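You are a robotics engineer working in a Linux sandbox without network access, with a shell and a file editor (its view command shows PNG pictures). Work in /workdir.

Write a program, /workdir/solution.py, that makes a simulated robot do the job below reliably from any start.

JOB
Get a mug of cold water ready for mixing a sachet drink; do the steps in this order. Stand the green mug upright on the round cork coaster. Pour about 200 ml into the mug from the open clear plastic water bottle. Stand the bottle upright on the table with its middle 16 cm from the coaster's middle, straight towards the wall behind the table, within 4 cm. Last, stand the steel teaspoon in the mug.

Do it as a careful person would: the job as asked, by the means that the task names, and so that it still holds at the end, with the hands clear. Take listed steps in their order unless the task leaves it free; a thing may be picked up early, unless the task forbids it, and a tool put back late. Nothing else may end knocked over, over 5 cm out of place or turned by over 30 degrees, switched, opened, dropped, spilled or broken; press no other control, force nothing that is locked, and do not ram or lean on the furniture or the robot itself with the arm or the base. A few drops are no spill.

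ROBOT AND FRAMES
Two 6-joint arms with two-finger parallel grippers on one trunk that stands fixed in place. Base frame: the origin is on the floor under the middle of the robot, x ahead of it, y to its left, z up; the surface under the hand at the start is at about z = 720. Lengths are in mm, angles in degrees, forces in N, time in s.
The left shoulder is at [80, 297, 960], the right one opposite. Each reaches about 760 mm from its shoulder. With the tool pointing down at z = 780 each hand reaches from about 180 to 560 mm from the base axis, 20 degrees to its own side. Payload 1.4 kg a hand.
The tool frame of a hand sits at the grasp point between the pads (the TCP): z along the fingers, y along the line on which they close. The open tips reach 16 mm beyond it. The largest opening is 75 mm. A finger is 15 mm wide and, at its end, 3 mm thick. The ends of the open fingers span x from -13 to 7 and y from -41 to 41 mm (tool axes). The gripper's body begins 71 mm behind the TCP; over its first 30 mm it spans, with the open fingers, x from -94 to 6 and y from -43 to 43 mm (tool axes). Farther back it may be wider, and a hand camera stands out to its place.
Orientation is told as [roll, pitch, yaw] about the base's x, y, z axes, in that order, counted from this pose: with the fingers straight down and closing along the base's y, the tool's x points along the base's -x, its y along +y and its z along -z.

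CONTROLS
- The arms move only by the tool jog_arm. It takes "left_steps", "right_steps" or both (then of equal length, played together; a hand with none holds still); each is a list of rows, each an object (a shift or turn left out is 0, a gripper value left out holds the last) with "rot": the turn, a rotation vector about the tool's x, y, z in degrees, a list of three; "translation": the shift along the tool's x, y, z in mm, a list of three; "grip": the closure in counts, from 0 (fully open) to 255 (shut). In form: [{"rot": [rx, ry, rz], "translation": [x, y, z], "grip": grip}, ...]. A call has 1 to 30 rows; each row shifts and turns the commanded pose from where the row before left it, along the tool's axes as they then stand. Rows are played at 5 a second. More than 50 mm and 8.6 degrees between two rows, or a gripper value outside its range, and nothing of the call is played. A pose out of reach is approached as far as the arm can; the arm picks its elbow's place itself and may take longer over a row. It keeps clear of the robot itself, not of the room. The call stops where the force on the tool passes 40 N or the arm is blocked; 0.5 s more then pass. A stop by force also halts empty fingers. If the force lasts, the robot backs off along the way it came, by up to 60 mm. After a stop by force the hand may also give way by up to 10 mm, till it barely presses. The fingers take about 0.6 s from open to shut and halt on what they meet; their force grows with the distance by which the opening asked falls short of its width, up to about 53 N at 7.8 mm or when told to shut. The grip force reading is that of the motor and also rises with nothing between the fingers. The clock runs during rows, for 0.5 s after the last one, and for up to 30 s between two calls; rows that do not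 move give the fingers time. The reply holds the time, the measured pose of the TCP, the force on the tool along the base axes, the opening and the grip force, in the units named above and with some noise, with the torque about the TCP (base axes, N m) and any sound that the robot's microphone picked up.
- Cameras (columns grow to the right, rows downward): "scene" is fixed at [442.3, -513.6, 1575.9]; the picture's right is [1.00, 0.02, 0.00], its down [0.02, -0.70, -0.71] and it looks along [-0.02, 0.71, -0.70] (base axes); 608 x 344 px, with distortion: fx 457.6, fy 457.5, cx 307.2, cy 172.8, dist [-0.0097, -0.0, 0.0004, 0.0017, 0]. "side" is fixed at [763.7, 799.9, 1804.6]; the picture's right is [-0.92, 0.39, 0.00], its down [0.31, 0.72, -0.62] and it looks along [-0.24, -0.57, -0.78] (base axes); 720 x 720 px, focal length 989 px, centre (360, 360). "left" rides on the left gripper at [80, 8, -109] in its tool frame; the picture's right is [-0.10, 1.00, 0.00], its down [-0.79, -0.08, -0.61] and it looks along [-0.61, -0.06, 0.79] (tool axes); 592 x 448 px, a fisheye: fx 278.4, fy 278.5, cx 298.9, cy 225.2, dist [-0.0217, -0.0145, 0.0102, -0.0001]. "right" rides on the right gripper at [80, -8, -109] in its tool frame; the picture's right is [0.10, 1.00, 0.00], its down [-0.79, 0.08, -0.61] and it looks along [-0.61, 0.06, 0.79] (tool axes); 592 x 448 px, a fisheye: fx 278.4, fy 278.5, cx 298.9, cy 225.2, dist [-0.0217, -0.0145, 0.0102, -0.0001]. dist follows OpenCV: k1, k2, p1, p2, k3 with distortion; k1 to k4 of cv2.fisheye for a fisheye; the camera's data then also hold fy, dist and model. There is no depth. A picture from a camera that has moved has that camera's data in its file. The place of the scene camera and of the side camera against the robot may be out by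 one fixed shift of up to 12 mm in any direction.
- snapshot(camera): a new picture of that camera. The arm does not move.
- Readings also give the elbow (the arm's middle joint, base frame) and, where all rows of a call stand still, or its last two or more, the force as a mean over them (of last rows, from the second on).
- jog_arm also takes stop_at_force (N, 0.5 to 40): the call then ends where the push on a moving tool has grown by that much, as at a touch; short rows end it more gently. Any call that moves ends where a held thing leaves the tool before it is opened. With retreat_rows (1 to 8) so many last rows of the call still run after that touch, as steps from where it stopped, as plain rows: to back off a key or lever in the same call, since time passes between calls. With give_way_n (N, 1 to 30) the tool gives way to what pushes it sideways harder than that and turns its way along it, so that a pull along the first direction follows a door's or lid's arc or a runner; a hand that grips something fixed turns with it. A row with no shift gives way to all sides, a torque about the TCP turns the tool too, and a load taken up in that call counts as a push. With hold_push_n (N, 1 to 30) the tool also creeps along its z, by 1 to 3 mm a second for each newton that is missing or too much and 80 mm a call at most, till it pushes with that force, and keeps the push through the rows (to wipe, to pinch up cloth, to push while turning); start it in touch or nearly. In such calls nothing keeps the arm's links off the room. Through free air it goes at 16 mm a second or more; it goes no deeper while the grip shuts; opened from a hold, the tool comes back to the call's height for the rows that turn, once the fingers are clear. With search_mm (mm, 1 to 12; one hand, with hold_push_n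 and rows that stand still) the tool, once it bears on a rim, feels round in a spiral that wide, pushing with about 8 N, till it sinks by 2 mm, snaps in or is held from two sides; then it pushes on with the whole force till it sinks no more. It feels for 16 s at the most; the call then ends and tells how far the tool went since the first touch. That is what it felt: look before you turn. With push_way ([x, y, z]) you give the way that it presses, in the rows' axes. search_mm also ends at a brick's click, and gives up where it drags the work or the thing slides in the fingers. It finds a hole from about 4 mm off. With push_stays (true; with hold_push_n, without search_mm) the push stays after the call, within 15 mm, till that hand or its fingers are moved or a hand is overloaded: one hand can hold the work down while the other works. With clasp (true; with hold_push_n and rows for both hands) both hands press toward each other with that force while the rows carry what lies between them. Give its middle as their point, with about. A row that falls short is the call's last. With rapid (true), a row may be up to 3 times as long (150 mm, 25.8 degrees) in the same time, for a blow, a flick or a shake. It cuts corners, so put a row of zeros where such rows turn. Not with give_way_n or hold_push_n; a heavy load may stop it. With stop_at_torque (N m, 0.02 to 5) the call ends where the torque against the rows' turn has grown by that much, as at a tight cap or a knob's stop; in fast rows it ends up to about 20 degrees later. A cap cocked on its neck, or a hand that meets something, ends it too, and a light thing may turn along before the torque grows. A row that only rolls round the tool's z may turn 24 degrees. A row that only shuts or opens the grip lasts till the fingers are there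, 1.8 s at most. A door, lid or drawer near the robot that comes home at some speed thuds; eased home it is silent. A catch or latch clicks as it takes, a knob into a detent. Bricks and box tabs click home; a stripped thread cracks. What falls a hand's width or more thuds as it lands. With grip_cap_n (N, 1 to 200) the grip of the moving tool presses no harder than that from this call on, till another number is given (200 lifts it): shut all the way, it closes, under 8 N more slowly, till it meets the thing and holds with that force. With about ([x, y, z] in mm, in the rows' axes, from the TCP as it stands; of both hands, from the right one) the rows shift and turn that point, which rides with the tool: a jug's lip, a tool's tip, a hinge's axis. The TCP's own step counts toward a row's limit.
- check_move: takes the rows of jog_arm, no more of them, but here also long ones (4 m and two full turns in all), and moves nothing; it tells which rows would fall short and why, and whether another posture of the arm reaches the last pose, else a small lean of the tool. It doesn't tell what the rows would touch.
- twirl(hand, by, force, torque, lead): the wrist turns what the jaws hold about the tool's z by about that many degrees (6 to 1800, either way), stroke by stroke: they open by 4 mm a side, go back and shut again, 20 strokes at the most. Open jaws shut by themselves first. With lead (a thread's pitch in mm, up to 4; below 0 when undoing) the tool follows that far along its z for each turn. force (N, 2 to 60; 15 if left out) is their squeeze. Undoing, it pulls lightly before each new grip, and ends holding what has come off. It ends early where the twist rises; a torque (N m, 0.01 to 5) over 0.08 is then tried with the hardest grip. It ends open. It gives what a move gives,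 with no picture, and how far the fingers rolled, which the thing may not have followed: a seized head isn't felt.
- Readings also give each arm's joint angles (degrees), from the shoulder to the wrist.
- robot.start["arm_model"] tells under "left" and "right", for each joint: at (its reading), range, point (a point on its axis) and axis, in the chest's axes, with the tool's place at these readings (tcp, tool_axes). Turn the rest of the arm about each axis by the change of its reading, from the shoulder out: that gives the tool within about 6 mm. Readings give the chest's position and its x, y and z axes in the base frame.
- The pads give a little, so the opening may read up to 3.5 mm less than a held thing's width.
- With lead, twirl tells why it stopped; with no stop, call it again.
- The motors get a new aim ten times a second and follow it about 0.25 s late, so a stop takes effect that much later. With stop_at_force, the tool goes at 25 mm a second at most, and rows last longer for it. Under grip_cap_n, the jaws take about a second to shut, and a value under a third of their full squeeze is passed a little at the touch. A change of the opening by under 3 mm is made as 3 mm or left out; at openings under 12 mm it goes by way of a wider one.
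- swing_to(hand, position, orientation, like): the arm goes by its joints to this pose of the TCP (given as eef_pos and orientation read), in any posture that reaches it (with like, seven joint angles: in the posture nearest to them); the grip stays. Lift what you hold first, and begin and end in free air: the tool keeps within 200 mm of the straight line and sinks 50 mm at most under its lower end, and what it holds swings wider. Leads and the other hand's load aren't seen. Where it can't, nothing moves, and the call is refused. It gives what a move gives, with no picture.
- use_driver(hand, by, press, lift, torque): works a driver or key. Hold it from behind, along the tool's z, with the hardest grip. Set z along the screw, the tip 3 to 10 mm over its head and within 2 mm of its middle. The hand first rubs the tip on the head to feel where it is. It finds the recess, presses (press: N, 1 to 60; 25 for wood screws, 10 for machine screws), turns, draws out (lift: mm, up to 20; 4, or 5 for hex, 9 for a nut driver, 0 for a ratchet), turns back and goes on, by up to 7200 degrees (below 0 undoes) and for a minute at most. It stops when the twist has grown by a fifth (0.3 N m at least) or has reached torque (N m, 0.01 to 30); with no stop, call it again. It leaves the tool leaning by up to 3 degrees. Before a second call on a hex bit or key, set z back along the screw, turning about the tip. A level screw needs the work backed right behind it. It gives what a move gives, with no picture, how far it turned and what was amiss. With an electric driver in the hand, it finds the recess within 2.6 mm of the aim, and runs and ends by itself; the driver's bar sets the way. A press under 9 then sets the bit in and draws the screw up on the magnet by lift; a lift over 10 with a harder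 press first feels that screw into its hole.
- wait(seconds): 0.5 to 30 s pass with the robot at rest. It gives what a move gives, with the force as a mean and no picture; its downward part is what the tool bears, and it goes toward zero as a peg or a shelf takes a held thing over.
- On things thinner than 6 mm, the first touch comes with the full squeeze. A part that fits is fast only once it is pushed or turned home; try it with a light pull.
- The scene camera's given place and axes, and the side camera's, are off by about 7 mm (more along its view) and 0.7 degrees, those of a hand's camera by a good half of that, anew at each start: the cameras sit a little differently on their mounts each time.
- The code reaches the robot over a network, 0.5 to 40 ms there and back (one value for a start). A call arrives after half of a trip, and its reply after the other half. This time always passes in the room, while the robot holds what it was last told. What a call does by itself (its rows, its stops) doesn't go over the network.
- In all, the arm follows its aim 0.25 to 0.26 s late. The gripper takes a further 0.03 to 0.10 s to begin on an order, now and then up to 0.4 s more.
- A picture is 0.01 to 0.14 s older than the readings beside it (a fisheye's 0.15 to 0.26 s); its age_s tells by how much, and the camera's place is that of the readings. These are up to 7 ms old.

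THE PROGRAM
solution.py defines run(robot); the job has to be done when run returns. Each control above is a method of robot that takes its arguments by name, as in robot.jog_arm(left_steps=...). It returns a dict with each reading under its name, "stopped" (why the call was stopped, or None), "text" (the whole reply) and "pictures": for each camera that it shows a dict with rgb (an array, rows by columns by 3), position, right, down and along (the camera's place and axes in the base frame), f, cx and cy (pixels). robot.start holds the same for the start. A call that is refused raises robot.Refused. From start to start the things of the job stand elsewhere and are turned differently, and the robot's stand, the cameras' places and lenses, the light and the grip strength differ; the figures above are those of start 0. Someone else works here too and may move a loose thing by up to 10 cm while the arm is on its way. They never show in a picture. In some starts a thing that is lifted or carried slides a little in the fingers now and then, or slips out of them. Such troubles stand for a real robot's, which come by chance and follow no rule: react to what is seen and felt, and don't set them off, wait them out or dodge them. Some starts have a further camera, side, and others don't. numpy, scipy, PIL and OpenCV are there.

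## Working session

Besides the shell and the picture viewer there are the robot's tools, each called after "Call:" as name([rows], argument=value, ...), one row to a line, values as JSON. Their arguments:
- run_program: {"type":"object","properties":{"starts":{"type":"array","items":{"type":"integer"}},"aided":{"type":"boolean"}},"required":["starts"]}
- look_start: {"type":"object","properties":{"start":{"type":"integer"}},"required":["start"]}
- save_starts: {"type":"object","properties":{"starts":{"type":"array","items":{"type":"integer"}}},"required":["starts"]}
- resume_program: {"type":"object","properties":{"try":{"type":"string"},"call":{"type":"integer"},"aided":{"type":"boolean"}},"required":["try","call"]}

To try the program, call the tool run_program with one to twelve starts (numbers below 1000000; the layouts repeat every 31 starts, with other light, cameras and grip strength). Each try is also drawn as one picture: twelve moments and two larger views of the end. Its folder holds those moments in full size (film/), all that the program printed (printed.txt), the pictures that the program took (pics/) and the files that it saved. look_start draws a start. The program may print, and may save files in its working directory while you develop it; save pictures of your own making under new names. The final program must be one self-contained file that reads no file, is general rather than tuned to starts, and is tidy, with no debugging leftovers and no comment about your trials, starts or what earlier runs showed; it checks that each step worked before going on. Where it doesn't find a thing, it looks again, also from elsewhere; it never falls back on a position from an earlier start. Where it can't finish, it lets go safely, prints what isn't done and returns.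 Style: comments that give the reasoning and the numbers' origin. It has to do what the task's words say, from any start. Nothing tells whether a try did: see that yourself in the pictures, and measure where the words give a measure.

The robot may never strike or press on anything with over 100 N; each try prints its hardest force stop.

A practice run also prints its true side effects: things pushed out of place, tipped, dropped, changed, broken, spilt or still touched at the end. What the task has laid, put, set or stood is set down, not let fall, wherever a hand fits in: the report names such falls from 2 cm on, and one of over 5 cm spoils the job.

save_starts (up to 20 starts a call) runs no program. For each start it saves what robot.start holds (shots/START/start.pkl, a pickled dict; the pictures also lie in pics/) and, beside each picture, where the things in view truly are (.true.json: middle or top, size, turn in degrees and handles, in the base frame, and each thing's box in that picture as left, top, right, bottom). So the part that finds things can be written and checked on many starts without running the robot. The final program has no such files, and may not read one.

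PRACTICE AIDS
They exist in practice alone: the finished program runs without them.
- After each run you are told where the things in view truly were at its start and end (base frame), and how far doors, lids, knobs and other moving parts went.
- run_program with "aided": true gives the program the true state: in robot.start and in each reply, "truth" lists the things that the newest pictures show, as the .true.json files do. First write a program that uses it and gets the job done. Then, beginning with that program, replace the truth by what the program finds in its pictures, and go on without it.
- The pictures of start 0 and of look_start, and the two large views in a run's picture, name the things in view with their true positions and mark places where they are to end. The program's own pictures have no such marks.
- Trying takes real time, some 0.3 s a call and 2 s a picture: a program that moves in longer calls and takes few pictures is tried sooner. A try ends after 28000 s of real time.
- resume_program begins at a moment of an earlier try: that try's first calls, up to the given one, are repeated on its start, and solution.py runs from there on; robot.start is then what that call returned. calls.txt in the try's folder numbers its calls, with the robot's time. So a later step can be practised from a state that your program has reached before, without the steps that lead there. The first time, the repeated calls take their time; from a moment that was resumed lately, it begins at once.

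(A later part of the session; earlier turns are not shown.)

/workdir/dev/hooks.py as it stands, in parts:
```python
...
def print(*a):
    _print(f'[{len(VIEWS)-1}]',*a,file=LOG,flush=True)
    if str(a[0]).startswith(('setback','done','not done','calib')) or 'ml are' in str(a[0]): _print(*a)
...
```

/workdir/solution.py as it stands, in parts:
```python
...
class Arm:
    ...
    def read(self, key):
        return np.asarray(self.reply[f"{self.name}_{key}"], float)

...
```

```bash
cd /workdir && md5sum solution.py && wc -l solution.py && ls && python -c "import ast;ast.parse(open('solution.py').read());print('ok')"
```

```text
a447c54be883d70acfe02140dc9e1c5a  solution.py
1648 solution.py
dev
pics
runs
shots
solution.py
start0
ok
```

Call:
run_program(starts=[61,62,63,64], aided=false)

```text
start 61: the program ran to its end; ended at 628 s after 437 calls; force stops 0; side effects: none; picture: runs/029_start61/film.png
truly, at the start (base frame, mm): mug middle [608.0, 18.0, 767.0], turned -77.0 degrees; coaster top [424.0, 195.0, 726.0], turned -90.0 degrees; water bottle middle [417.0, 8.0, 826.0], turned 143.0 degrees; pale worktable top top [628.0, -290.0, 720.0], turned -90.0 degrees; teaspoon middle [513.0, 368.0, 727.0], turned -28.0 degrees; lid middle [550.0, -200.0, 726.0], turned -90.0 degrees; coaster middle [424.0, 195.0, 723.0], turned -90.0 degrees; kettle base middle [730.0, -430.0, 732.0], turned -90.0 degrees; drink sachet middle [604.0, -599.0, 725.0], turned 82.0 degrees; tear strip middle [645.0, -605.0, 725.0], turned 82.0 degrees; kettle lid middle [830.0, -248.0, 926.0], turned to -0.0 degrees (shut 0.0, open 78.0); kettle switch middle [830.0, -354.0, 937.0], turned to 0.0 degrees (shut 0.0, open 14.0); electric kettle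 middle [830.0, -283.0, 829.0], turned -90.0 degrees
truly, at the end (base frame, mm): mug middle [431.0, 181.0, 773.0], turned -67.0 degrees; coaster top [424.0, 195.0, 726.0], turned -90.0 degrees; water bottle middle [583.0, 195.0, 826.0], turned 154.0 degrees; pale worktable top top [628.0, -290.0, 720.0], turned -90.0 degrees; teaspoon middle [422.0, 176.0, 796.0], turned 85.0 degrees; coaster middle [424.0, 195.0, 723.0], turned -90.0 degrees
truly, parts that move: kettle lid turns from 0 (shut) to 78 (open) degrees: -0 at the start, -0 to -0 on the way, -0 at the end; kettle switch turns from 0 (shut) to 14 (open) degrees: 0 at the start, 0 to 0 on the way, 0 at the end
calibrated on 2143 matches, 0.33 px left over
202 ml are in the mug
done: the mug is 3 mm off the coaster's middle, the bottle 3 mm off its place

start 62: the program ran to its end; ended at 548 s after 380 calls; force stops 0; side effects: none; picture: runs/029_start62/film.png
truly, at the start (base frame, mm): mug middle [603.0, 147.0, 767.0], turned 125.0 degrees; coaster top [465.0, 122.0, 726.0], turned -90.0 degrees; water bottle middle [446.0, -44.0, 826.0], turned 159.0 degrees; pale worktable top top [628.0, -340.0, 720.0], turned -90.0 degrees; teaspoon middle [403.0, 314.0, 727.0], turned -82.0 degrees; lid middle [550.0, -250.0, 726.0], turned -90.0 degrees; coaster middle [465.0, 122.0, 723.0], turned -90.0 degrees; kettle base middle [730.0, -480.0, 732.0], turned -90.0 degrees; kettle lid middle [830.0, -298.0, 926.0], turned to -0.0 degrees (shut 0.0, open 78.0); drink sachet middle [604.0, -649.0, 725.0], turned 82.0 degrees; electric kettle middle [830.0, -333.0, 829.0], turned -90.0 degrees; kettle switch middle [830.0, -404.0, 937.0], turned to 0.0 degrees (shut 0.0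, open 14.0)
truly, at the end (base frame, mm): mug middle [458.0, 131.0, 773.0], turned 95.0 degrees; coaster top [465.0, 122.0, 726.0], turned -90.0 degrees; water bottle middle [618.0, 118.0, 826.0], turned 145.0 degrees; pale worktable top top [628.0, -340.0, 720.0], turned -90.0 degrees; teaspoon middle [478.0, 104.0, 796.0], turned 153.0 degrees
truly, parts that move: kettle lid turns from 0 (shut) to 78 (open) degrees: -0 at the start, -0 to -0 on the way, -0 at the end; kettle switch turns from 0 (shut) to 14 (open) degrees: 0 at the start, 0 to 0 on the way, 0 at the end
calibrated on 2247 matches, 0.33 px left over
196 ml are in the mug
done: the mug is 7 mm off the coaster's middle, the bottle 12 mm off its place

start 63: the program ran to its end; ended at 628 s after 439 calls; force stops 0; side effects: none; picture: runs/029_start63/film.png
truly, at the start (base frame, mm): mug middle [544.0, 112.0, 767.0], turned -131.0 degrees; coaster top [386.0, 32.0, 726.0], turned -90.0 degrees; water bottle middle [377.0, -98.0, 826.0], turned -169.0 degrees; pale worktable top top [627.0, -290.0, 720.0], turned -90.0 degrees; teaspoon middle [434.0, 298.0, 727.0], turned -14.0 degrees; coaster middle [386.0, 32.0, 723.0], turned -90.0 degrees; lid middle [550.0, -200.0, 726.0], turned -90.0 degrees
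truly, at the end (base frame, mm): mug middle [372.0, 20.0, 773.0], turned -146.0 degrees; coaster top [386.0, 32.0, 726.0], turned -90.0 degrees; water bottle middle [547.0, 34.0, 826.0], turned 176.0 degrees; pale worktable top top [627.0, -290.0, 720.0], turned -90.0 degrees; teaspoon middle [379.0, 14.0, 795.0], turned 57.0 degrees
truly, parts that move: kettle switch turns from 0 (shut) to 14 (open) degrees: 0 at the start, 0 to 0 on the way, 0 at the end; kettle lid turns from 0 (shut) to 78 (open) degrees: -0 at the start, -0 to -0 on the way, -0 at the end
calibrated on 2781 matches, 0.37 px left over
194 ml are in the mug
done: the mug is 3 mm off the coaster's middle, the bottle 3 mm off its place

start 64: the program ran to its end; ended at 591 s after 406 calls; force stops 0; side effects: none; picture: runs/029_start64/film.png
truly, at the start (base frame, mm): mug middle [693.0, -19.0, 767.0], turned 175.0 degrees; coaster top [499.0, 93.0, 726.0], turned -90.0 degrees; water bottle middle [504.0, -83.0, 826.0], turned 87.0 degrees; pale worktable top top [577.0, -240.0, 720.0], turned -90.0 degrees; teaspoon middle [497.0, 283.0, 727.0], turned -117.0 degrees; coaster middle [499.0, 93.0, 723.0], turned -90.0 degrees; drink sachet middle [554.0, -549.0, 725.0], turned 82.0 degrees
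truly, at the end (base frame, mm): mug middle [466.0, 100.0, 773.0], turned 178.0 degrees; coaster top [499.0, 93.0, 726.0], turned -90.0 degrees; water bottle middle [647.0, 87.0, 826.0], turned 89.0 degrees; pale worktable top top [577.0, -240.0, 720.0], turned -90.0 degrees; teaspoon middle [504.0, 94.0, 796.0], turned 154.0 degrees
truly, parts that move: kettle lid turns from 0 (shut) to 78 (open) degrees: -0 at the start, -0 to -0 on the way, -0 at the end; kettle switch turns from 0 (shut) to 14 (open) degrees: 0 at the start, 0 to 0 on the way, 0 at the end
calibrated on 2675 matches, 0.31 px left over
setback: 'place mug' has not worked out
194 ml are in the mug
done: the mug is 12 mm off the coaster's middle, the bottle 14 mm off its place
```

View /workdir/runs/029_start61/film.png

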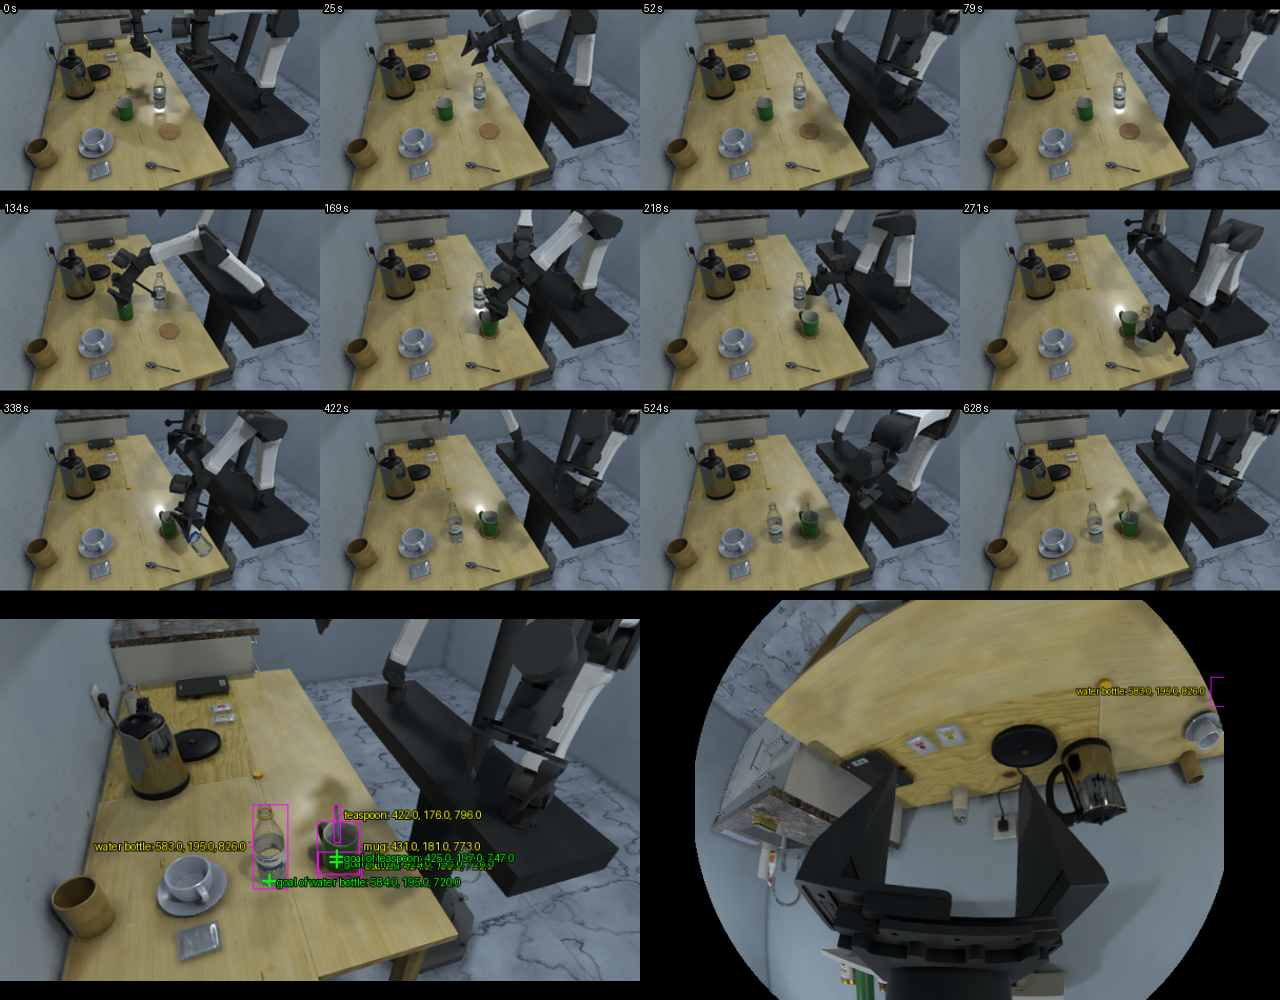

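View /workdir/runs/029_start64/film.png

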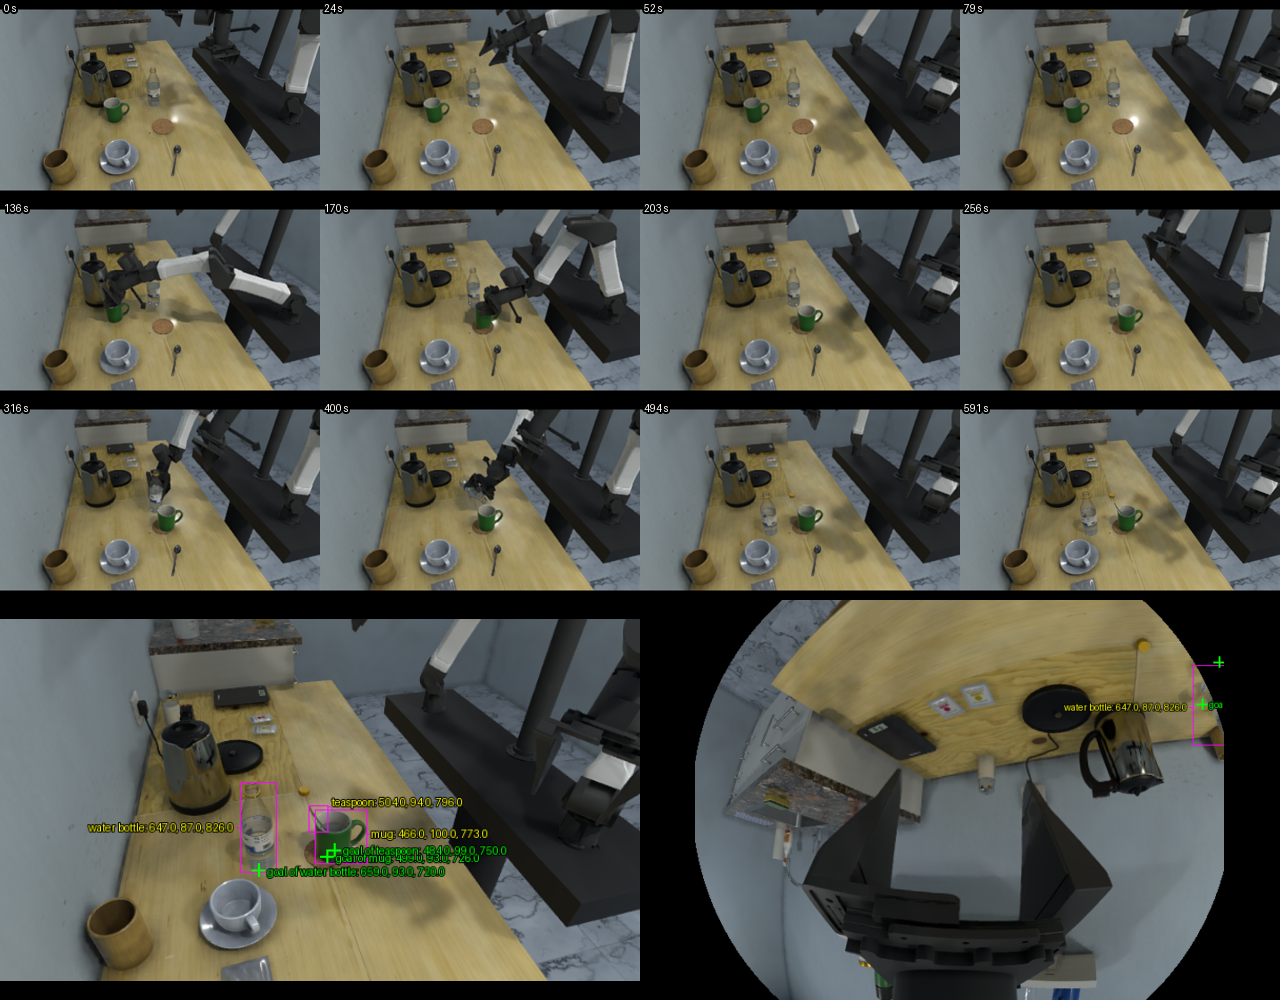

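View /workdir/runs/029_start62/film.png

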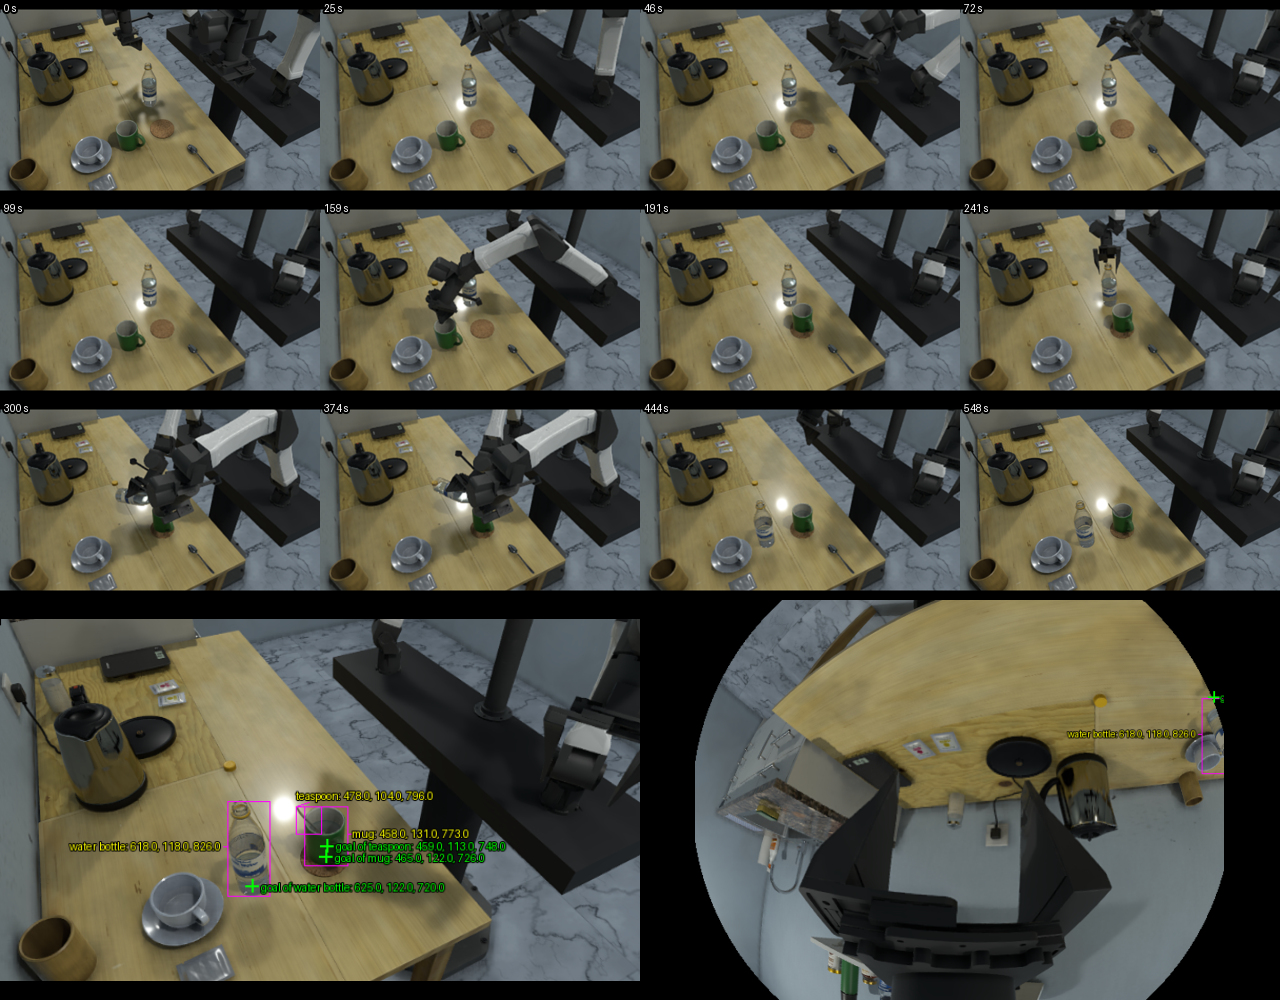

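View /workdir/runs/029_start63/film.png

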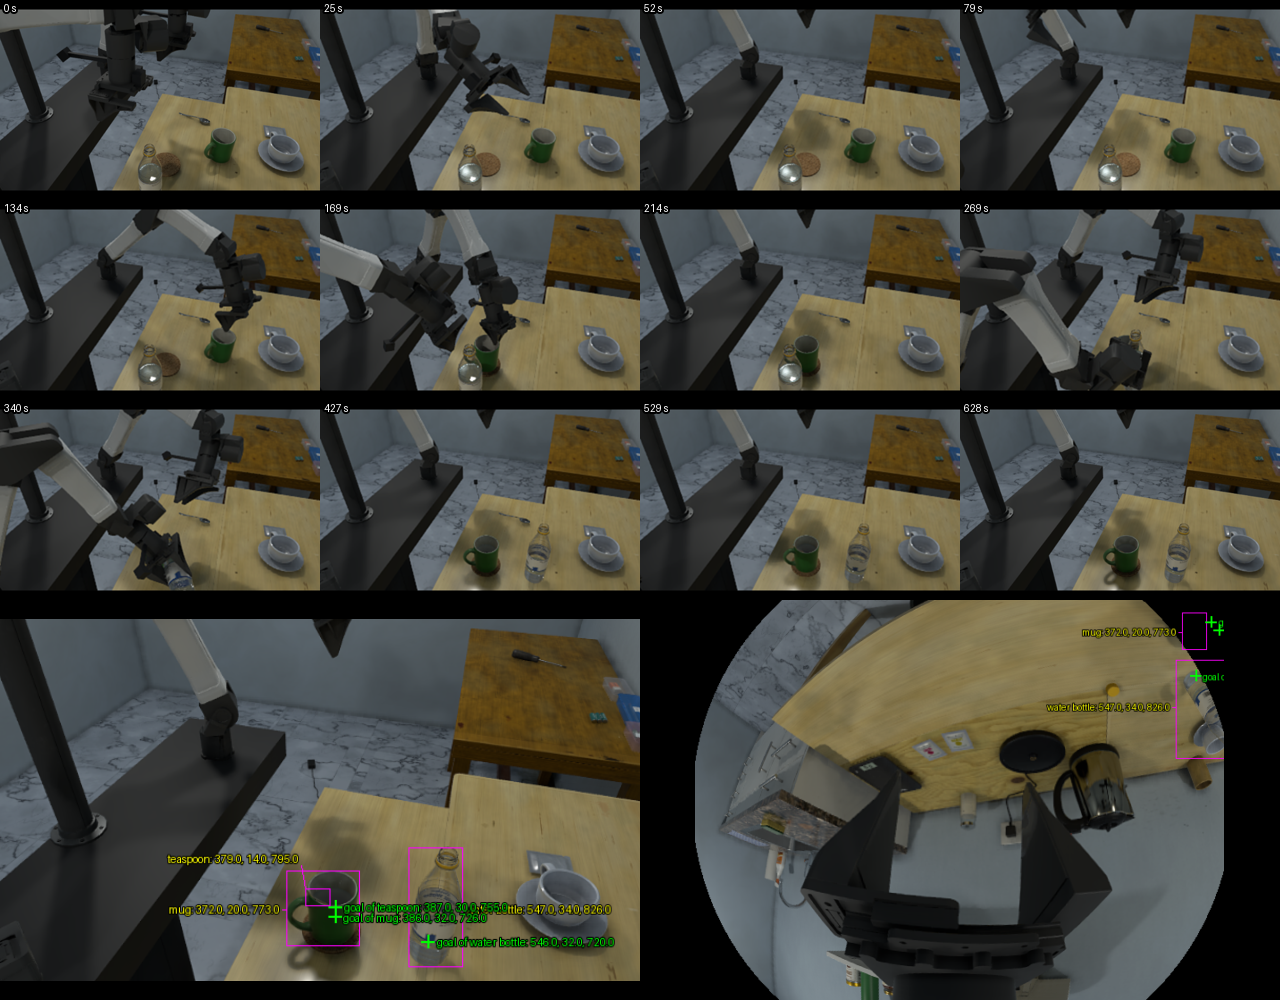

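```bash
cd /workdir && ls runs/029_start64 runs/029_start64/film && sed -n 1,175p runs/029_start64/calls.txt | cut -c1-170
```

```text
runs/029_start64:
calls.txt
film
film.png
pics
printed.txt
solution.py

runs/029_start64/film:
00_0s.png
01_24s.png
02_52s.png
03_79s.png
04_136s.png
05_170s.png
06_203s.png
07_256s.png
08_316s.png
09_400s.png
10_494s.png
11_591s.png
1 3.6 s jog_arm
2 6.0 s jog_arm
3 8.3 s jog_arm
4 9.4 s wait
5 9.4 s snapshot
6 11.6 s jog_arm
7 12.6 s wait
8 12.7 s snapshot
9 14.6 s jog_arm
10 15.7 s wait
11 15.7 s snapshot
12 18.4 s jog_arm
13 19.4 s wait
14 19.4 s snapshot
15 23.2 s jog_arm
16 24.2 s wait
17 24.3 s snapshot
18 27.1 s jog_arm
19 28.1 s wait
20 28.1 s snapshot
21 32.3 s jog_arm
22 33.4 s wait
23 33.4 s snapshot
24 38.8 s jog_arm
25 39.8 s wait
26 39.9 s snapshot
27 43.6 s jog_arm
28 44.7 s wait
29 44.7 s snapshot
30 48.5 s jog_arm
31 49.5 s wait
32 49.6 s snapshot
33 51.7 s jog_arm
34 52.8 s wait
35 52.8 s snapshot
36 55.2 s jog_arm
37 56.2 s wait
38 56.3 s snapshot
39 58.5 s jog_arm
40 59.6 s wait
41 59.6 s snapshot
42 61.6 s jog_arm
43 62.6 s wait
44 62.6 s snapshot
45 65.2 s jog_arm
46 66.2 s wait
47 66.3 s snapshot
48 70.0 s jog_arm
49 71.1 s wait
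50 71.1 s snapshot
51 73.9 s jog_arm
52 74.9 s wait
53 75.0 s snapshot
54 79.2 s jog_arm
55 80.2 s wait
56 80.2 s snapshot
57 85.6 s jog_arm
58 86.7 s wait
59 86.7 s snapshot
60 90.5 s jog_arm
61 91.5 s wait
62 91.6 s snapshot
63 95.5 s jog_arm
64 96.5 s wait
65 96.5 s snapshot
66 98.7 s jog_arm
67 99.7 s wait
68 99.8 s snapshot
69 135.7 s jog_arm
70 136.5 s jog_arm
71 137.2 s jog_arm
72 138.0 s jog_arm
73 139.0 s wait
74 139.1 s snapshot
75 140.2 s jog_arm
76 141.6 s jog_arm
77 142.3 s jog_arm
78 143.1 s jog_arm
79 144.1 s jog_arm
80 144.8 s jog_arm
81 145.6 s jog_arm
82 147.2 s jog_arm
83 147.9 s jog_arm
84 148.7 s jog_arm
85 149.4 s jog_arm
86 150.2 s jog_arm
87 151.0 s jog_arm
88 152.1 s wait
89 152.1 s snapshot
90 153.4 s jog_arm
91 154.1 s jog_arm
92 154.9 s jog_arm
93 155.6 s jog_arm
94 156.8 s jog_arm
95 157.9 s jog_arm
96 159.4 s jog_arm
97 160.1 s jog_arm
98 160.8 s jog_arm
99 161.6 s jog_arm
100 162.3 s jog_arm
101 163.1 s jog_arm
102 169.9 s jog_arm
103 170.7 s jog_arm
104 171.4 s jog_arm
105 172.2 s jog_arm
106 172.9 s jog_arm
107 173.7 s jog_arm
108 178.8 s jog_arm
109 179.8 s wait
110 179.8 s snapshot
111 181.4 s jog_arm
112 182.2 s jog_arm
113 182.9 s jog_arm
114 183.7 s jog_arm
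115 184.4 s jog_arm
116 185.2 s jog_arm
117 186.7 s jog_arm
118 187.9 s jog_arm
119 188.8 s jog_arm
120 190.6 s jog_arm
121 191.5 s jog_arm
122 195.6 s jog_arm
123 200.1 s jog_arm
124 203.3 s jog_arm
125 204.4 s wait
126 204.4 s snapshot
127 208.2 s jog_arm
128 209.2 s wait
129 209.3 s snapshot
130 212.5 s jog_arm
131 213.5 s wait
132 213.5 s snapshot
133 215.6 s jog_arm
134 218.8 s jog_arm
135 219.9 s wait
136 219.9 s snapshot
137 223.7 s jog_arm
138 224.8 s wait
139 224.8 s snapshot
140 228.0 s jog_arm
141 229.0 s wait
142 229.1 s snapshot
143 231.0 s jog_arm
144 235.5 s jog_arm
145 236.6 s wait
146 236.6 s snapshot
147 240.4 s jog_arm
148 241.4 s wait
149 241.4 s snapshot
150 244.6 s jog_arm
151 245.7 s wait
152 245.7 s snapshot
153 247.7 s jog_arm
154 250.9 s jog_arm
155 251.9 s wait
156 252.0 s snapshot
157 255.8 s jog_arm
158 256.8 s wait
159 256.8 s snapshot
160 260.0 s jog_arm
161 261.1 s wait
162 261.1 s snapshot
163 263.1 s jog_arm
164 269.4 s jog_arm
165 270.2 s jog_arm
166 271.0 s jog_arm
167 271.7 s jog_arm
168 272.5 s jog_arm
169 273.2 s jog_arm
170 274.3 s wait
171 274.3 s snapshot
172 275.3 s jog_arm
173 276.1 s jog_arm
174 276.8 s jog_arm
175 277.5 s jog_arm
```

```bash
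cd /workdir && cat dev/parts/80_job*
```

```text
# ------------------------------------------------------------------------- the job

ATTEMPTS = 16  # after so many setbacks the job is given up

# The mug is wider than the jaws open, so they pinch its wall. The more the hand is pitched,
# the longer the chord that a finger cuts in the mug, so the less deep it goes.
MUG_JAWS = Jaws(48, 200, 1.5, 20, 15)
RIM_GRIPS = [(25, 15, -2), (38, 12, 0), (50, 9, 2), (62, 6, 4)]  # pitch, depth, lead that centres the chord

# The bottle is thin and keeps a dent from about 22 N on; 16 N are four times its weight. It is
# taken as near its weight's middle as the camera under the hand and the palm behind its neck allow.
BOTTLE_JAWS = Jaws(OPENING, 16, 48, 70, 4)
BOTTLE_GRIP = shift(-4, 0, 80) @ pitched(67)
# The hand comes from the side, best from so far that a bottle moved by 10 cm is still clear
# of it. Where there is no room for that, it comes steeply down past the bottle's shoulder.
BOTTLE_APPROACHES = [(shift(-np.array(backs), 0, ups) @ BOTTLE_GRIP, bonus) for backs, ups, bonus in [
    ([0, 38, 75, 115, 155], [0, 0, 0, 15, 40], 6), ([0, 38, 75, 115], [0, 0, 0, 15], 3),
    ([0, 38, 75], [0, 0, 0], 0), ([0, 28, 55], [0, 25, 55], -3)]]
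POURING_TILTS = np.array([0, 20, 40, 55, 72, 96, 84.0])  # to plan with; at the last, water flows
# From these angles above the mug, its far wall shows down to the first 60 ml.
WATER_WATCH = (50, 56), np.vstack([hoop(-MUG_BORE, z, 70, count=4) for z in (30, 57)])


def spoon_grip(along, flip, pitch, lean):
    """The tool in the spoon's frame, its tips on the table beside the handle; flip 180 has the camera over the bowl."""
    low = 16 * np.cos(np.radians(pitch)) + 7.5 * np.sin(np.radians(abs(pitch)))  # the tips' lowest corner
    return shift(along) @ turn("x", lean) @ shift(z=low) @ turn("z", flip) @ pitched(pitch)


# Each grip comes with what it costs: leaning sideways lifts one fingertip off the thin handle.
# With the first kind the fingers clear the mug's rim by 9 mm or more. The second kind only
# has to move the spoon, so it takes the handle where that arches highest.
SPOON_JAWS = Jaws(30, 200, 1, 14, 3, presses=(4, 8, 12))
DIPPING_GRIPS = [(spoon_grip(-84, flip, pitch, lean), 0.8 * abs(lean))
                 for flip, pitch in [(180, -20), (180, -10), (180, 0), (0, 34), (0, 28)] for lean in (0, -8, 8)]
SHIFTING_GRIPS = [(spoon_grip(-52, flip, pitch, lean), 0.8 * abs(lean))
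                  for flip in (0, 180) for pitch in (-20, 0, 18, 34) for lean in (0, -12, 12, -24, 24)]


class Job(Workplace):
    """The four steps, and the checks that they hold."""

    def __init__(self, robot):
        super().__init__(robot)
        self.poured = self.dipped = False  # whether water, or the spoon, may have got into the mug
        self.water, self.spoon_in_mug = 0.0, False  # what is in the mug, as last seen

    def mug_goal(self):
        return self.coaster.place + COASTER_HEIGHT * UP

    def bottle_goal(self):
        return self.coaster.place + [BOTTLE_OFFSET, 0, 0]

    def off(self, thing, goal):
        return norm((thing.place - goal)[:2]) if thing in self.standing() else np.inf

    def undone(self):
        """The steps that are not done, as last seen. The limits leave room for the cameras' 5 mm or 10 ml.

        Up to 12 mm off the middle, all the mug's foot is on the coaster. Once filled, the mug is
        left alone unless it is clearly further off.
        """
        known = self.coaster.pose is not None
        steps = {self.place_mug: known and self.off(self.mug, self.mug_goal()) < (22 if self.poured else 12),
                 self.pour_water: self.water > WATER - 18,
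                 self.stand_bottle: known and self.off(self.bottle, self.bottle_goal()) < 32,
                 self.stand_spoon: self.spoon_in_mug}
        return [step for step, done in steps.items() if not done]

    def take_stock(self, views):
        """Finds all the things that are not in a hand; gives the names of those that the views do not show."""
        missing = [thing for thing in self.things
                   if all(arm.held is not thing for arm in self.arms) and not self.find(thing, views)]
        self.spoon_in_mug = self.dipped and missing == [self.spoon] and handle_shows(views, self.mug)
        if self.spoon_in_mug:
            self.spoon.pose, missing = None, []
        return [thing.name for thing in missing]

    def look_round(self):
        """Brings all that is known of the table up to date, looking from more postures if a thing is missed."""
        if self.overview:
            views = self.tour(SURVEY if self.repeats else TOUR)
        else:
            views = survey(self.arms)
            for arm in self.arms:
                learn_wood(arm, views)
            self.overview = views
        missing = self.take_stock(views)
        if missing and len(views) <= 2 * len(TOUR):
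            views = self.tour(SURVEY)
            missing = self.take_stock(views)
        require(not missing, f"not to be seen: the {' and the '.join(missing)}")
        if len(self.clutter):
            # A small patch may be bare table that was hidden behind a thing which has gone since.
            x, y, radius, _ = self.clutter.T
            bare = wood_share(views, np.dstack([x, y, 0 * x + TABLE_Z]))[0] > 0.7
            self.clutter = self.clutter[~bare | (radius > 40)]
        else:
            self.clutter = find_clutter(self.overview, self.solids())

    def work(self):
        """Does what is still to do, in order, and looks over the table after each step that frees the hands."""
        self.look_round()
        while self.undone():
            step = self.undone()[0]
            step()
            if not any(arm.held for arm in self.arms):
                self.look_round()
            require(step not in self.undone(), f"'{step.__name__.replace('_', ' ')}' has not worked out")
            self.complaints.clear()

    # The mug

    def ear_cost(self, ways):
        """What it costs if the ear of the mug on the coaster, pointing these ways, leaves under 45 mm to the bottle."""
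        gaps = norm((self.mug_goal() + 58 * heading(ways) - self.bottle.place)[..., :2]) - 19 - BOTTLE_WIDTH / 2
        return 0.3 * (45 - gaps).clip(0)

    def plan_mug(self):
        body = solids_of(self.mug)
        body[0, 3] -= 60  # one finger goes inside
        others, lifts = self.solids(self.mug), shift(z=np.array([0.0, 50.0]))
        turns = (HEADINGS - HEADINGS[:, None] + 180) % 360 - 180
        costs = 0.04 * abs(turns) + self.ear_cost(bearing(self.mug.pose[:3, 0]) + turns)
        for arm, (pitch, depth, lead), side in itertools.product(self.arms, RIM_GRIPS, (-1, 1)):
            grip = shift(lead, (MUG_BORE + 2) * side, MUG_HEIGHT - depth) @ pitched(pitch)
            picks, puts = (lifts @ (all_round(place) @ grip)[:, None] for place in (self.mug.place, self.mug_goal()))
            then = (merit(arm, puts, others, MUG_JAWS.opening) - costs).max(1)
            scores = np.minimum(merit(arm, picks, np.vstack([others, body]), MUG_JAWS.opening), then) - 0.1 * pitch + 20
            scores -= 8 * (heading(HEADINGS) @ self.mug.pose[:3, 0] < -0.6)  # the ear would block the camera's view
            yield from ((score, arm, poses) for score, poses in zip(scores, picks))

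    def place_mug(self):
        arm = self.pick(self.mug, self.plan_mug, MUG_JAWS)
        pose = self.carry(arm, all_round(self.mug_goal()), self.ear_cost(HEADINGS))
        coming = pose @ inv(arm.in_hand) @ [arm.retreat, np.eye(4)]
        self.watch(self.coaster, arm, coming, (30, 40, 50), hoop(50, COASTER_HEIGHT, count=4))
        # The more the hand is pitched, the more the mug's foot swings away from it, where it then stays.
        swing = np.interp(180 - tilt_of(arm.in_hand), [25, 38, 50, 62], [3, 7, 14, 23])
        place = self.mug_goal() - swing * heading(bearing(arm.pose[:3, 2]))
        self.set_down(arm, shift(*(place - pose[:3, 3])) @ pose)

    # The bottle

    def pouring(self, way, spin, tilt):
        """The bottle's pose as it is tilted towards the heading `way`, turned by `spin` about its axis.

        From 45 degrees on, long before water comes, its lip (13 mm off the axis) is 12 mm short
        of the mug's middle. It comes down to 22 mm over the rim, with its foot clear of the table.
        """
        cos, sin = np.cos(np.radians(tilt)), np.sin(np.radians(tilt))
        back = 12 + 1.6 * np.maximum(45 - tilt, 0)
        up = np.maximum(MUG_HEIGHT + 22 + 0.7 * np.maximum(85 - tilt, 0), BOTTLE_HEIGHT * cos + 19 * sin + CARRY_HEIGHT)
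        return (shift(*self.mug.place) @ turn("z", way) @ shift(-back, 0, up)
                @ turn("y", tilt) @ shift(-13, 0, -BOTTLE_HEIGHT) @ turn("z", spin))

    def pouring_merits(self, arm, poses, grip):
        return merit(arm, poses @ grip, self.solids(self.bottle), BOTTLE_WIDTH, carried(inv(grip), self.bottle.balls))

    def plan_pour(self, arm, grip):
        """Headings and spins to pour with, and their scores, which take in how well the other hand can watch.

        With more spin the palm comes too near the mug; with less, the weight turns the bottle between the pads.
        """
        ways, spins = grid(np.arange(-180, 180, 15), [-45, -30, 30, 45])
        poses = self.pouring(ways[:, None], spins[:, None], POURING_TILTS)
        scores = self.pouring_merits(arm, poses, grip) + 0.1 * (abs(spins) - 45)
        for k in np.flatnonzero(scores > 0):
            coming = cover(arm, arm.inverse(poses[k] @ grip), BOTTLE_WIDTH, carried(inv(grip), self.bottle.balls))
            _, watching = self.lookouts(arm.other, self.mug, *WATER_WATCH, coming)
            scores[k] = min(scores[k], watching.max(initial=0) - 65)  # a free view scores about 100
        return ways, spins, scores

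    def plan_bottle(self):
        others = self.solids(self.bottle)
        for arm in self.arms:
            pouring = self.plan_pour(arm, BOTTLE_GRIP)[2].max() + 5 if self.pour_water in self.undone() else np.inf
            for stations, bonus in BOTTLE_APPROACHES:
                picks = all_round(self.bottle.place)[:, None] @ stations
                puts = all_round(self.bottle_goal())[:, None] @ stations
                later = min(pouring, merit(arm, puts[:, :3], others, OPENING).max())
                scores = merit(arm, picks, others, OPENING)
                scores = np.minimum(scores, later) + 0.1 * scores + bonus
                yield from ((score, arm, poses) for score, poses in zip(scores, picks))

    def bottle_grip(self, arm):
        """Looks how the bottle sits in the hand; gives the tool's pose in its frame, with its x along the fingers."""
        require(self.follow_slide(arm), "the bottle's label is not to be made out")
        require(not arm.label.loose, "the bottle has slid too far")
        return turn("z", -bearing(inv(arm.in_hand)[:3, 2])) @ inv(arm.in_hand)

    def pour_water(self):
        """Tilts the bottle bit by bit while the other hand's camera reads the waterline in the mug."""
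        if self.bottle in self.standing() and not self.poured and self.ear_cost(bearing(self.mug.pose[:3, 0])) > 9:
            self.place_mug()  # once more, turned so that the fingers have room beside the bottle
            self.look_round()
            require(self.place_mug not in self.undone(), "the mug has not come back on the coaster's middle")
        arm = self.pick(self.bottle, self.plan_bottle, BOTTLE_JAWS)
        grip = self.bottle_grip(arm)
        ways, spins, scores = self.plan_pour(arm, grip)
        starts = self.pouring(ways, spins, 0 * ways) @ grip
        order = self.best_first(scores + 8 - 0.02 * norm(turn_vector(inv(arm.pose) @ starts))
                                - 0.01 * norm(starts[:, :3, 3] - arm.pose[:3, 3]))
        k = order[self.travel(arm, starts[order])]
        print("pour", ways[k], spins[k], round(scores[k]))  #DBG
        tilted = functools.partial(self.pouring, ways[k], spins[k])
        view = self.watch(self.mug, arm, tilted(POURING_TILTS) @ grip, *WATER_WATCH)
        dry = 0 if self.poured else np.nan_to_num(wall_blueness(view, self.mug.place))  # takes out the shadows

        def tip(start, end, speed, within=None):
            tilts = np.linspace(start, end, 2 + int(abs(end - start) / 2))[1:]
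            arm.move(arm.inverse(tilted(tilts) @ grip), speed, within)
            return end

        def read_water():
            view = arm.other.look()
            self.confirm(self.mug, view)
            before, self.water = self.water, water_shown(wall_blueness(view, self.mug.place), dry)
            self.bottle.mass -= (self.water - before) / 1000
            self.mug.mass += (self.water - before) / 1000
            print(f"  tilt {tilt:.1f} {tilt_of(arm.pose @ arm.in_hand):.1f} water {self.water:.0f}")  #DBG
            require(self.water or before < 40, "the waterline is lost from sight")

        tilt = 0.0
        try:
            while True:
                slid = self.bottle_grip(arm)
                require(self.pouring_merits(arm, tilted(POURING_TILTS), slid) > 0, "no room to pour after a slide")
                tilt, grip = tilt + tilt_of(arm.pose @ inv(slid)) - tilt_of(arm.pose @ inv(grip)), slid
                arm.wait(3.0)  # the flow dies down
                read_water()
                if self.water > WATER - 4:
                    break
                # Even a brimful bottle gives less than 100 ml by 70 degrees, and a half-full one 60 ml
                # by 91. At 100 it is empty. Each degree gives 20 to 27 ml, but a step may go half
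                # a degree too far and its last 6 ml come late, so it aims at two thirds of the rest.
                require(tilt < (100 if self.water else 91), "the water does not come, or is not to be seen")
                self.poured = self.poured or tilt > 30
                if tilt < 65:
                    tilt = tip(tilt, 45 if tilt < 30 else 70, 100, within=1.5)
                else:
                    tilt = tip(tilt, tilt + np.clip((WATER - 6 - self.water) / 35, 0.3, 2.5), 20)
        finally:
            if arm.holds():
                tilt = tip(tilt, 0, 80)
        read_water()
        print(f"{self.water:.0f} ml are in the mug")

    def stand_bottle(self):
        arm = self.pick(self.bottle, self.plan_bottle, BOTTLE_JAWS)
        self.park(arm.other)
        # Near the end of its reach, the arm may use up to 18 of the 40 mm that the job allows.
        shorts, ways = grid([0, 6, 12, 18], HEADINGS)
        places = self.bottle_goal() + np.outer(shorts, inward(arm, self.bottle_goal()))
        self.set_down(arm, self.carry(arm, shift(*places.T) @ turn("z", ways), 0.25 * shorts))

    # The spoon

    def dipping(self, heights):
        """The spoon's poses, bowl down and leaning 15 degrees, with its tip so high over the mug's floor.

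        The tip enters the mug in the middle and ends 14 mm aside, so that the handle falls back on the rim.
        """
        heights = np.array(heights, float)
        return (all_round(self.mug.place)[:, None] @ shift(np.interp(heights, [0, 90], [14, 0]), 0, MUG_FLOOR + heights)
                @ turn("y", 90 - 15) @ shift(-22.5, 0, -10))

    def dipping_merits(self, arm, grip):
        body = solids_of(self.mug)
        body[0, 3] -= 25  # the fingertips go inside
        poses = self.dipping([4, 60, 115]) @ grip
        poses = np.concatenate([poses, poses[:, :1] @ shift(z=-50)], 1)
        return merit(arm, poses, np.vstack([self.solids(self.mug, self.spoon), body]), 22)

    def pinching_merits(self, arm, tools):
        """The fingertips are meant to touch the table, so the room is judged a little higher up."""
        above = shift(z=np.array([15.0, 60.0])) @ tools[..., None, :, :]
        scores = merit(arm, above, self.solids(self.spoon), SPOON_JAWS.opening)
        return np.where(slack(arm, arm.inverse(tools)) > 0, scores, -1e3)

    def plan_spoon(self, grips=DIPPING_GRIPS):
        for arm, (grip, cost) in itertools.product(self.arms, grips):
            tool = self.spoon.pose @ grip
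            score = self.pinching_merits(arm, tool[None])[0]
            if score > 0 and grips is DIPPING_GRIPS:
                score = min(score, self.dipping_merits(arm, grip).max() + 5)
            yield score - cost, arm, shift(z=np.array([0.0, 60.0])) @ tool

    def shift_spoon(self):
        """Lays the spoon on bare table nearby, turned so that it can be taken for dipping."""
        arm = self.pick(self.spoon, lambda: self.plan_spoon(SHIFTING_GRIPS), SPOON_JAWS)
        x, y, yaw = grid(np.arange(300, 600, 50), np.arange(-350, 450, 50), np.arange(-180, 180, 30))
        poses = shift(x, y, TABLE_Z) @ turn("z", yaw) @ shift(47)
        around = apply(poses, np.column_stack(grid(np.arange(-145, 60, 25), [-40, 0, 40], [0])))
        gaps = [norm(around[..., :2] - solid[:2]) - solid[2] for solid in self.solids()]
        poses = poses[(wood_share(self.overview, around) > 0.6).all(1) & (np.min(gaps, (0, 2)) > 0)]
        again = [self.pinching_merits(taker, poses @ grip) for taker in self.arms for grip, cost in DIPPING_GRIPS
                 if not cost and self.dipping_merits(taker, grip).max() > 0]
        scores = np.minimum(self.pinching_merits(arm, poses @ inv(arm.in_hand)), np.max(again, 0, initial=-1e3))
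        poses = poses[self.best_first(scores - 0.03 * norm(poses[:, :3, 3] - self.spoon.place))]
        self.set_down(arm, poses[self.travel(arm, shift(z=CARRY_HEIGHT) @ poses @ inv(arm.in_hand))])
        self.look_round()

    def stand_spoon(self):
        # A score under 22 means less than a centimetre of room, or a joint near its limit.
        if self.spoon in self.standing() and max(score for score, _, _ in self.plan_spoon()) < 22:
            self.shift_spoon()
        arm = self.pick(self.spoon, self.plan_spoon, SPOON_JAWS)
        grip = inv(arm.in_hand)
        above = self.dipping([115])[:, 0] @ grip
        order = self.best_first(self.dipping_merits(arm, grip) + 6 - 0.03 * norm(turn_vector(inv(arm.pose) @ above)))
        k, self.dipped = order[self.travel(arm, above[order])], True
        self.watch(self.mug, arm, self.dipping([60, 4])[k] @ grip, (30, 40, 50), hoop(39, MUG_HEIGHT, count=4))
        for height in (90, 4):
            arm.move(arm.line(self.dipping([height])[k, 0] @ grip), 40, within=1.5)
        print("  dipped", arm.read("contact_force"))  #DBG
        arm.jaws, arm.retreat, self.spoon.pose = SPOON_JAWS._replace(opening=22), shift(z=-50), None
        self.let_go(arm)
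        self.withdraw(arm, shift(z=80) @ arm.pose, 100, self.solids())  # over the spoon's end

    def give_up(self):
        """Sets down what a hand still holds, where it came from or else right below, and clears the hands away."""
        for arm in self.in_turn():
            with contextlib.suppress(Trouble):
                if arm.held:
                    self.put_back(arm)
            with contextlib.suppress(Trouble):
                if arm.held:
                    pose = arm.pose @ arm.in_hand
                    self.set_down(arm, stood(pose, self.level_under(arm.held, pose[:3, 3])))
                if arm.retreat is not None:
                    self.let_go(arm)
                self.park(arm)


def run(robot):
    job = Job(robot)
    for _ in range(ATTEMPTS):
        try:
            if job.overview:
                job.sort_out()
            job.work()
            print(f"done: the mug is {job.off(job.mug, job.mug_goal()):.0f} mm off the coaster's middle, "
                  f"the bottle {job.off(job.bottle, job.bottle_goal()):.0f} mm off its place")
            return
        except Trouble as trouble:
            print(f"setback: {trouble}")
            job.complaints.append(str(trouble))
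    job.give_up()
    print("not done:", ", ".join(step.__name__.replace("_", " ") for step in job.undone()) or "the last check")
```

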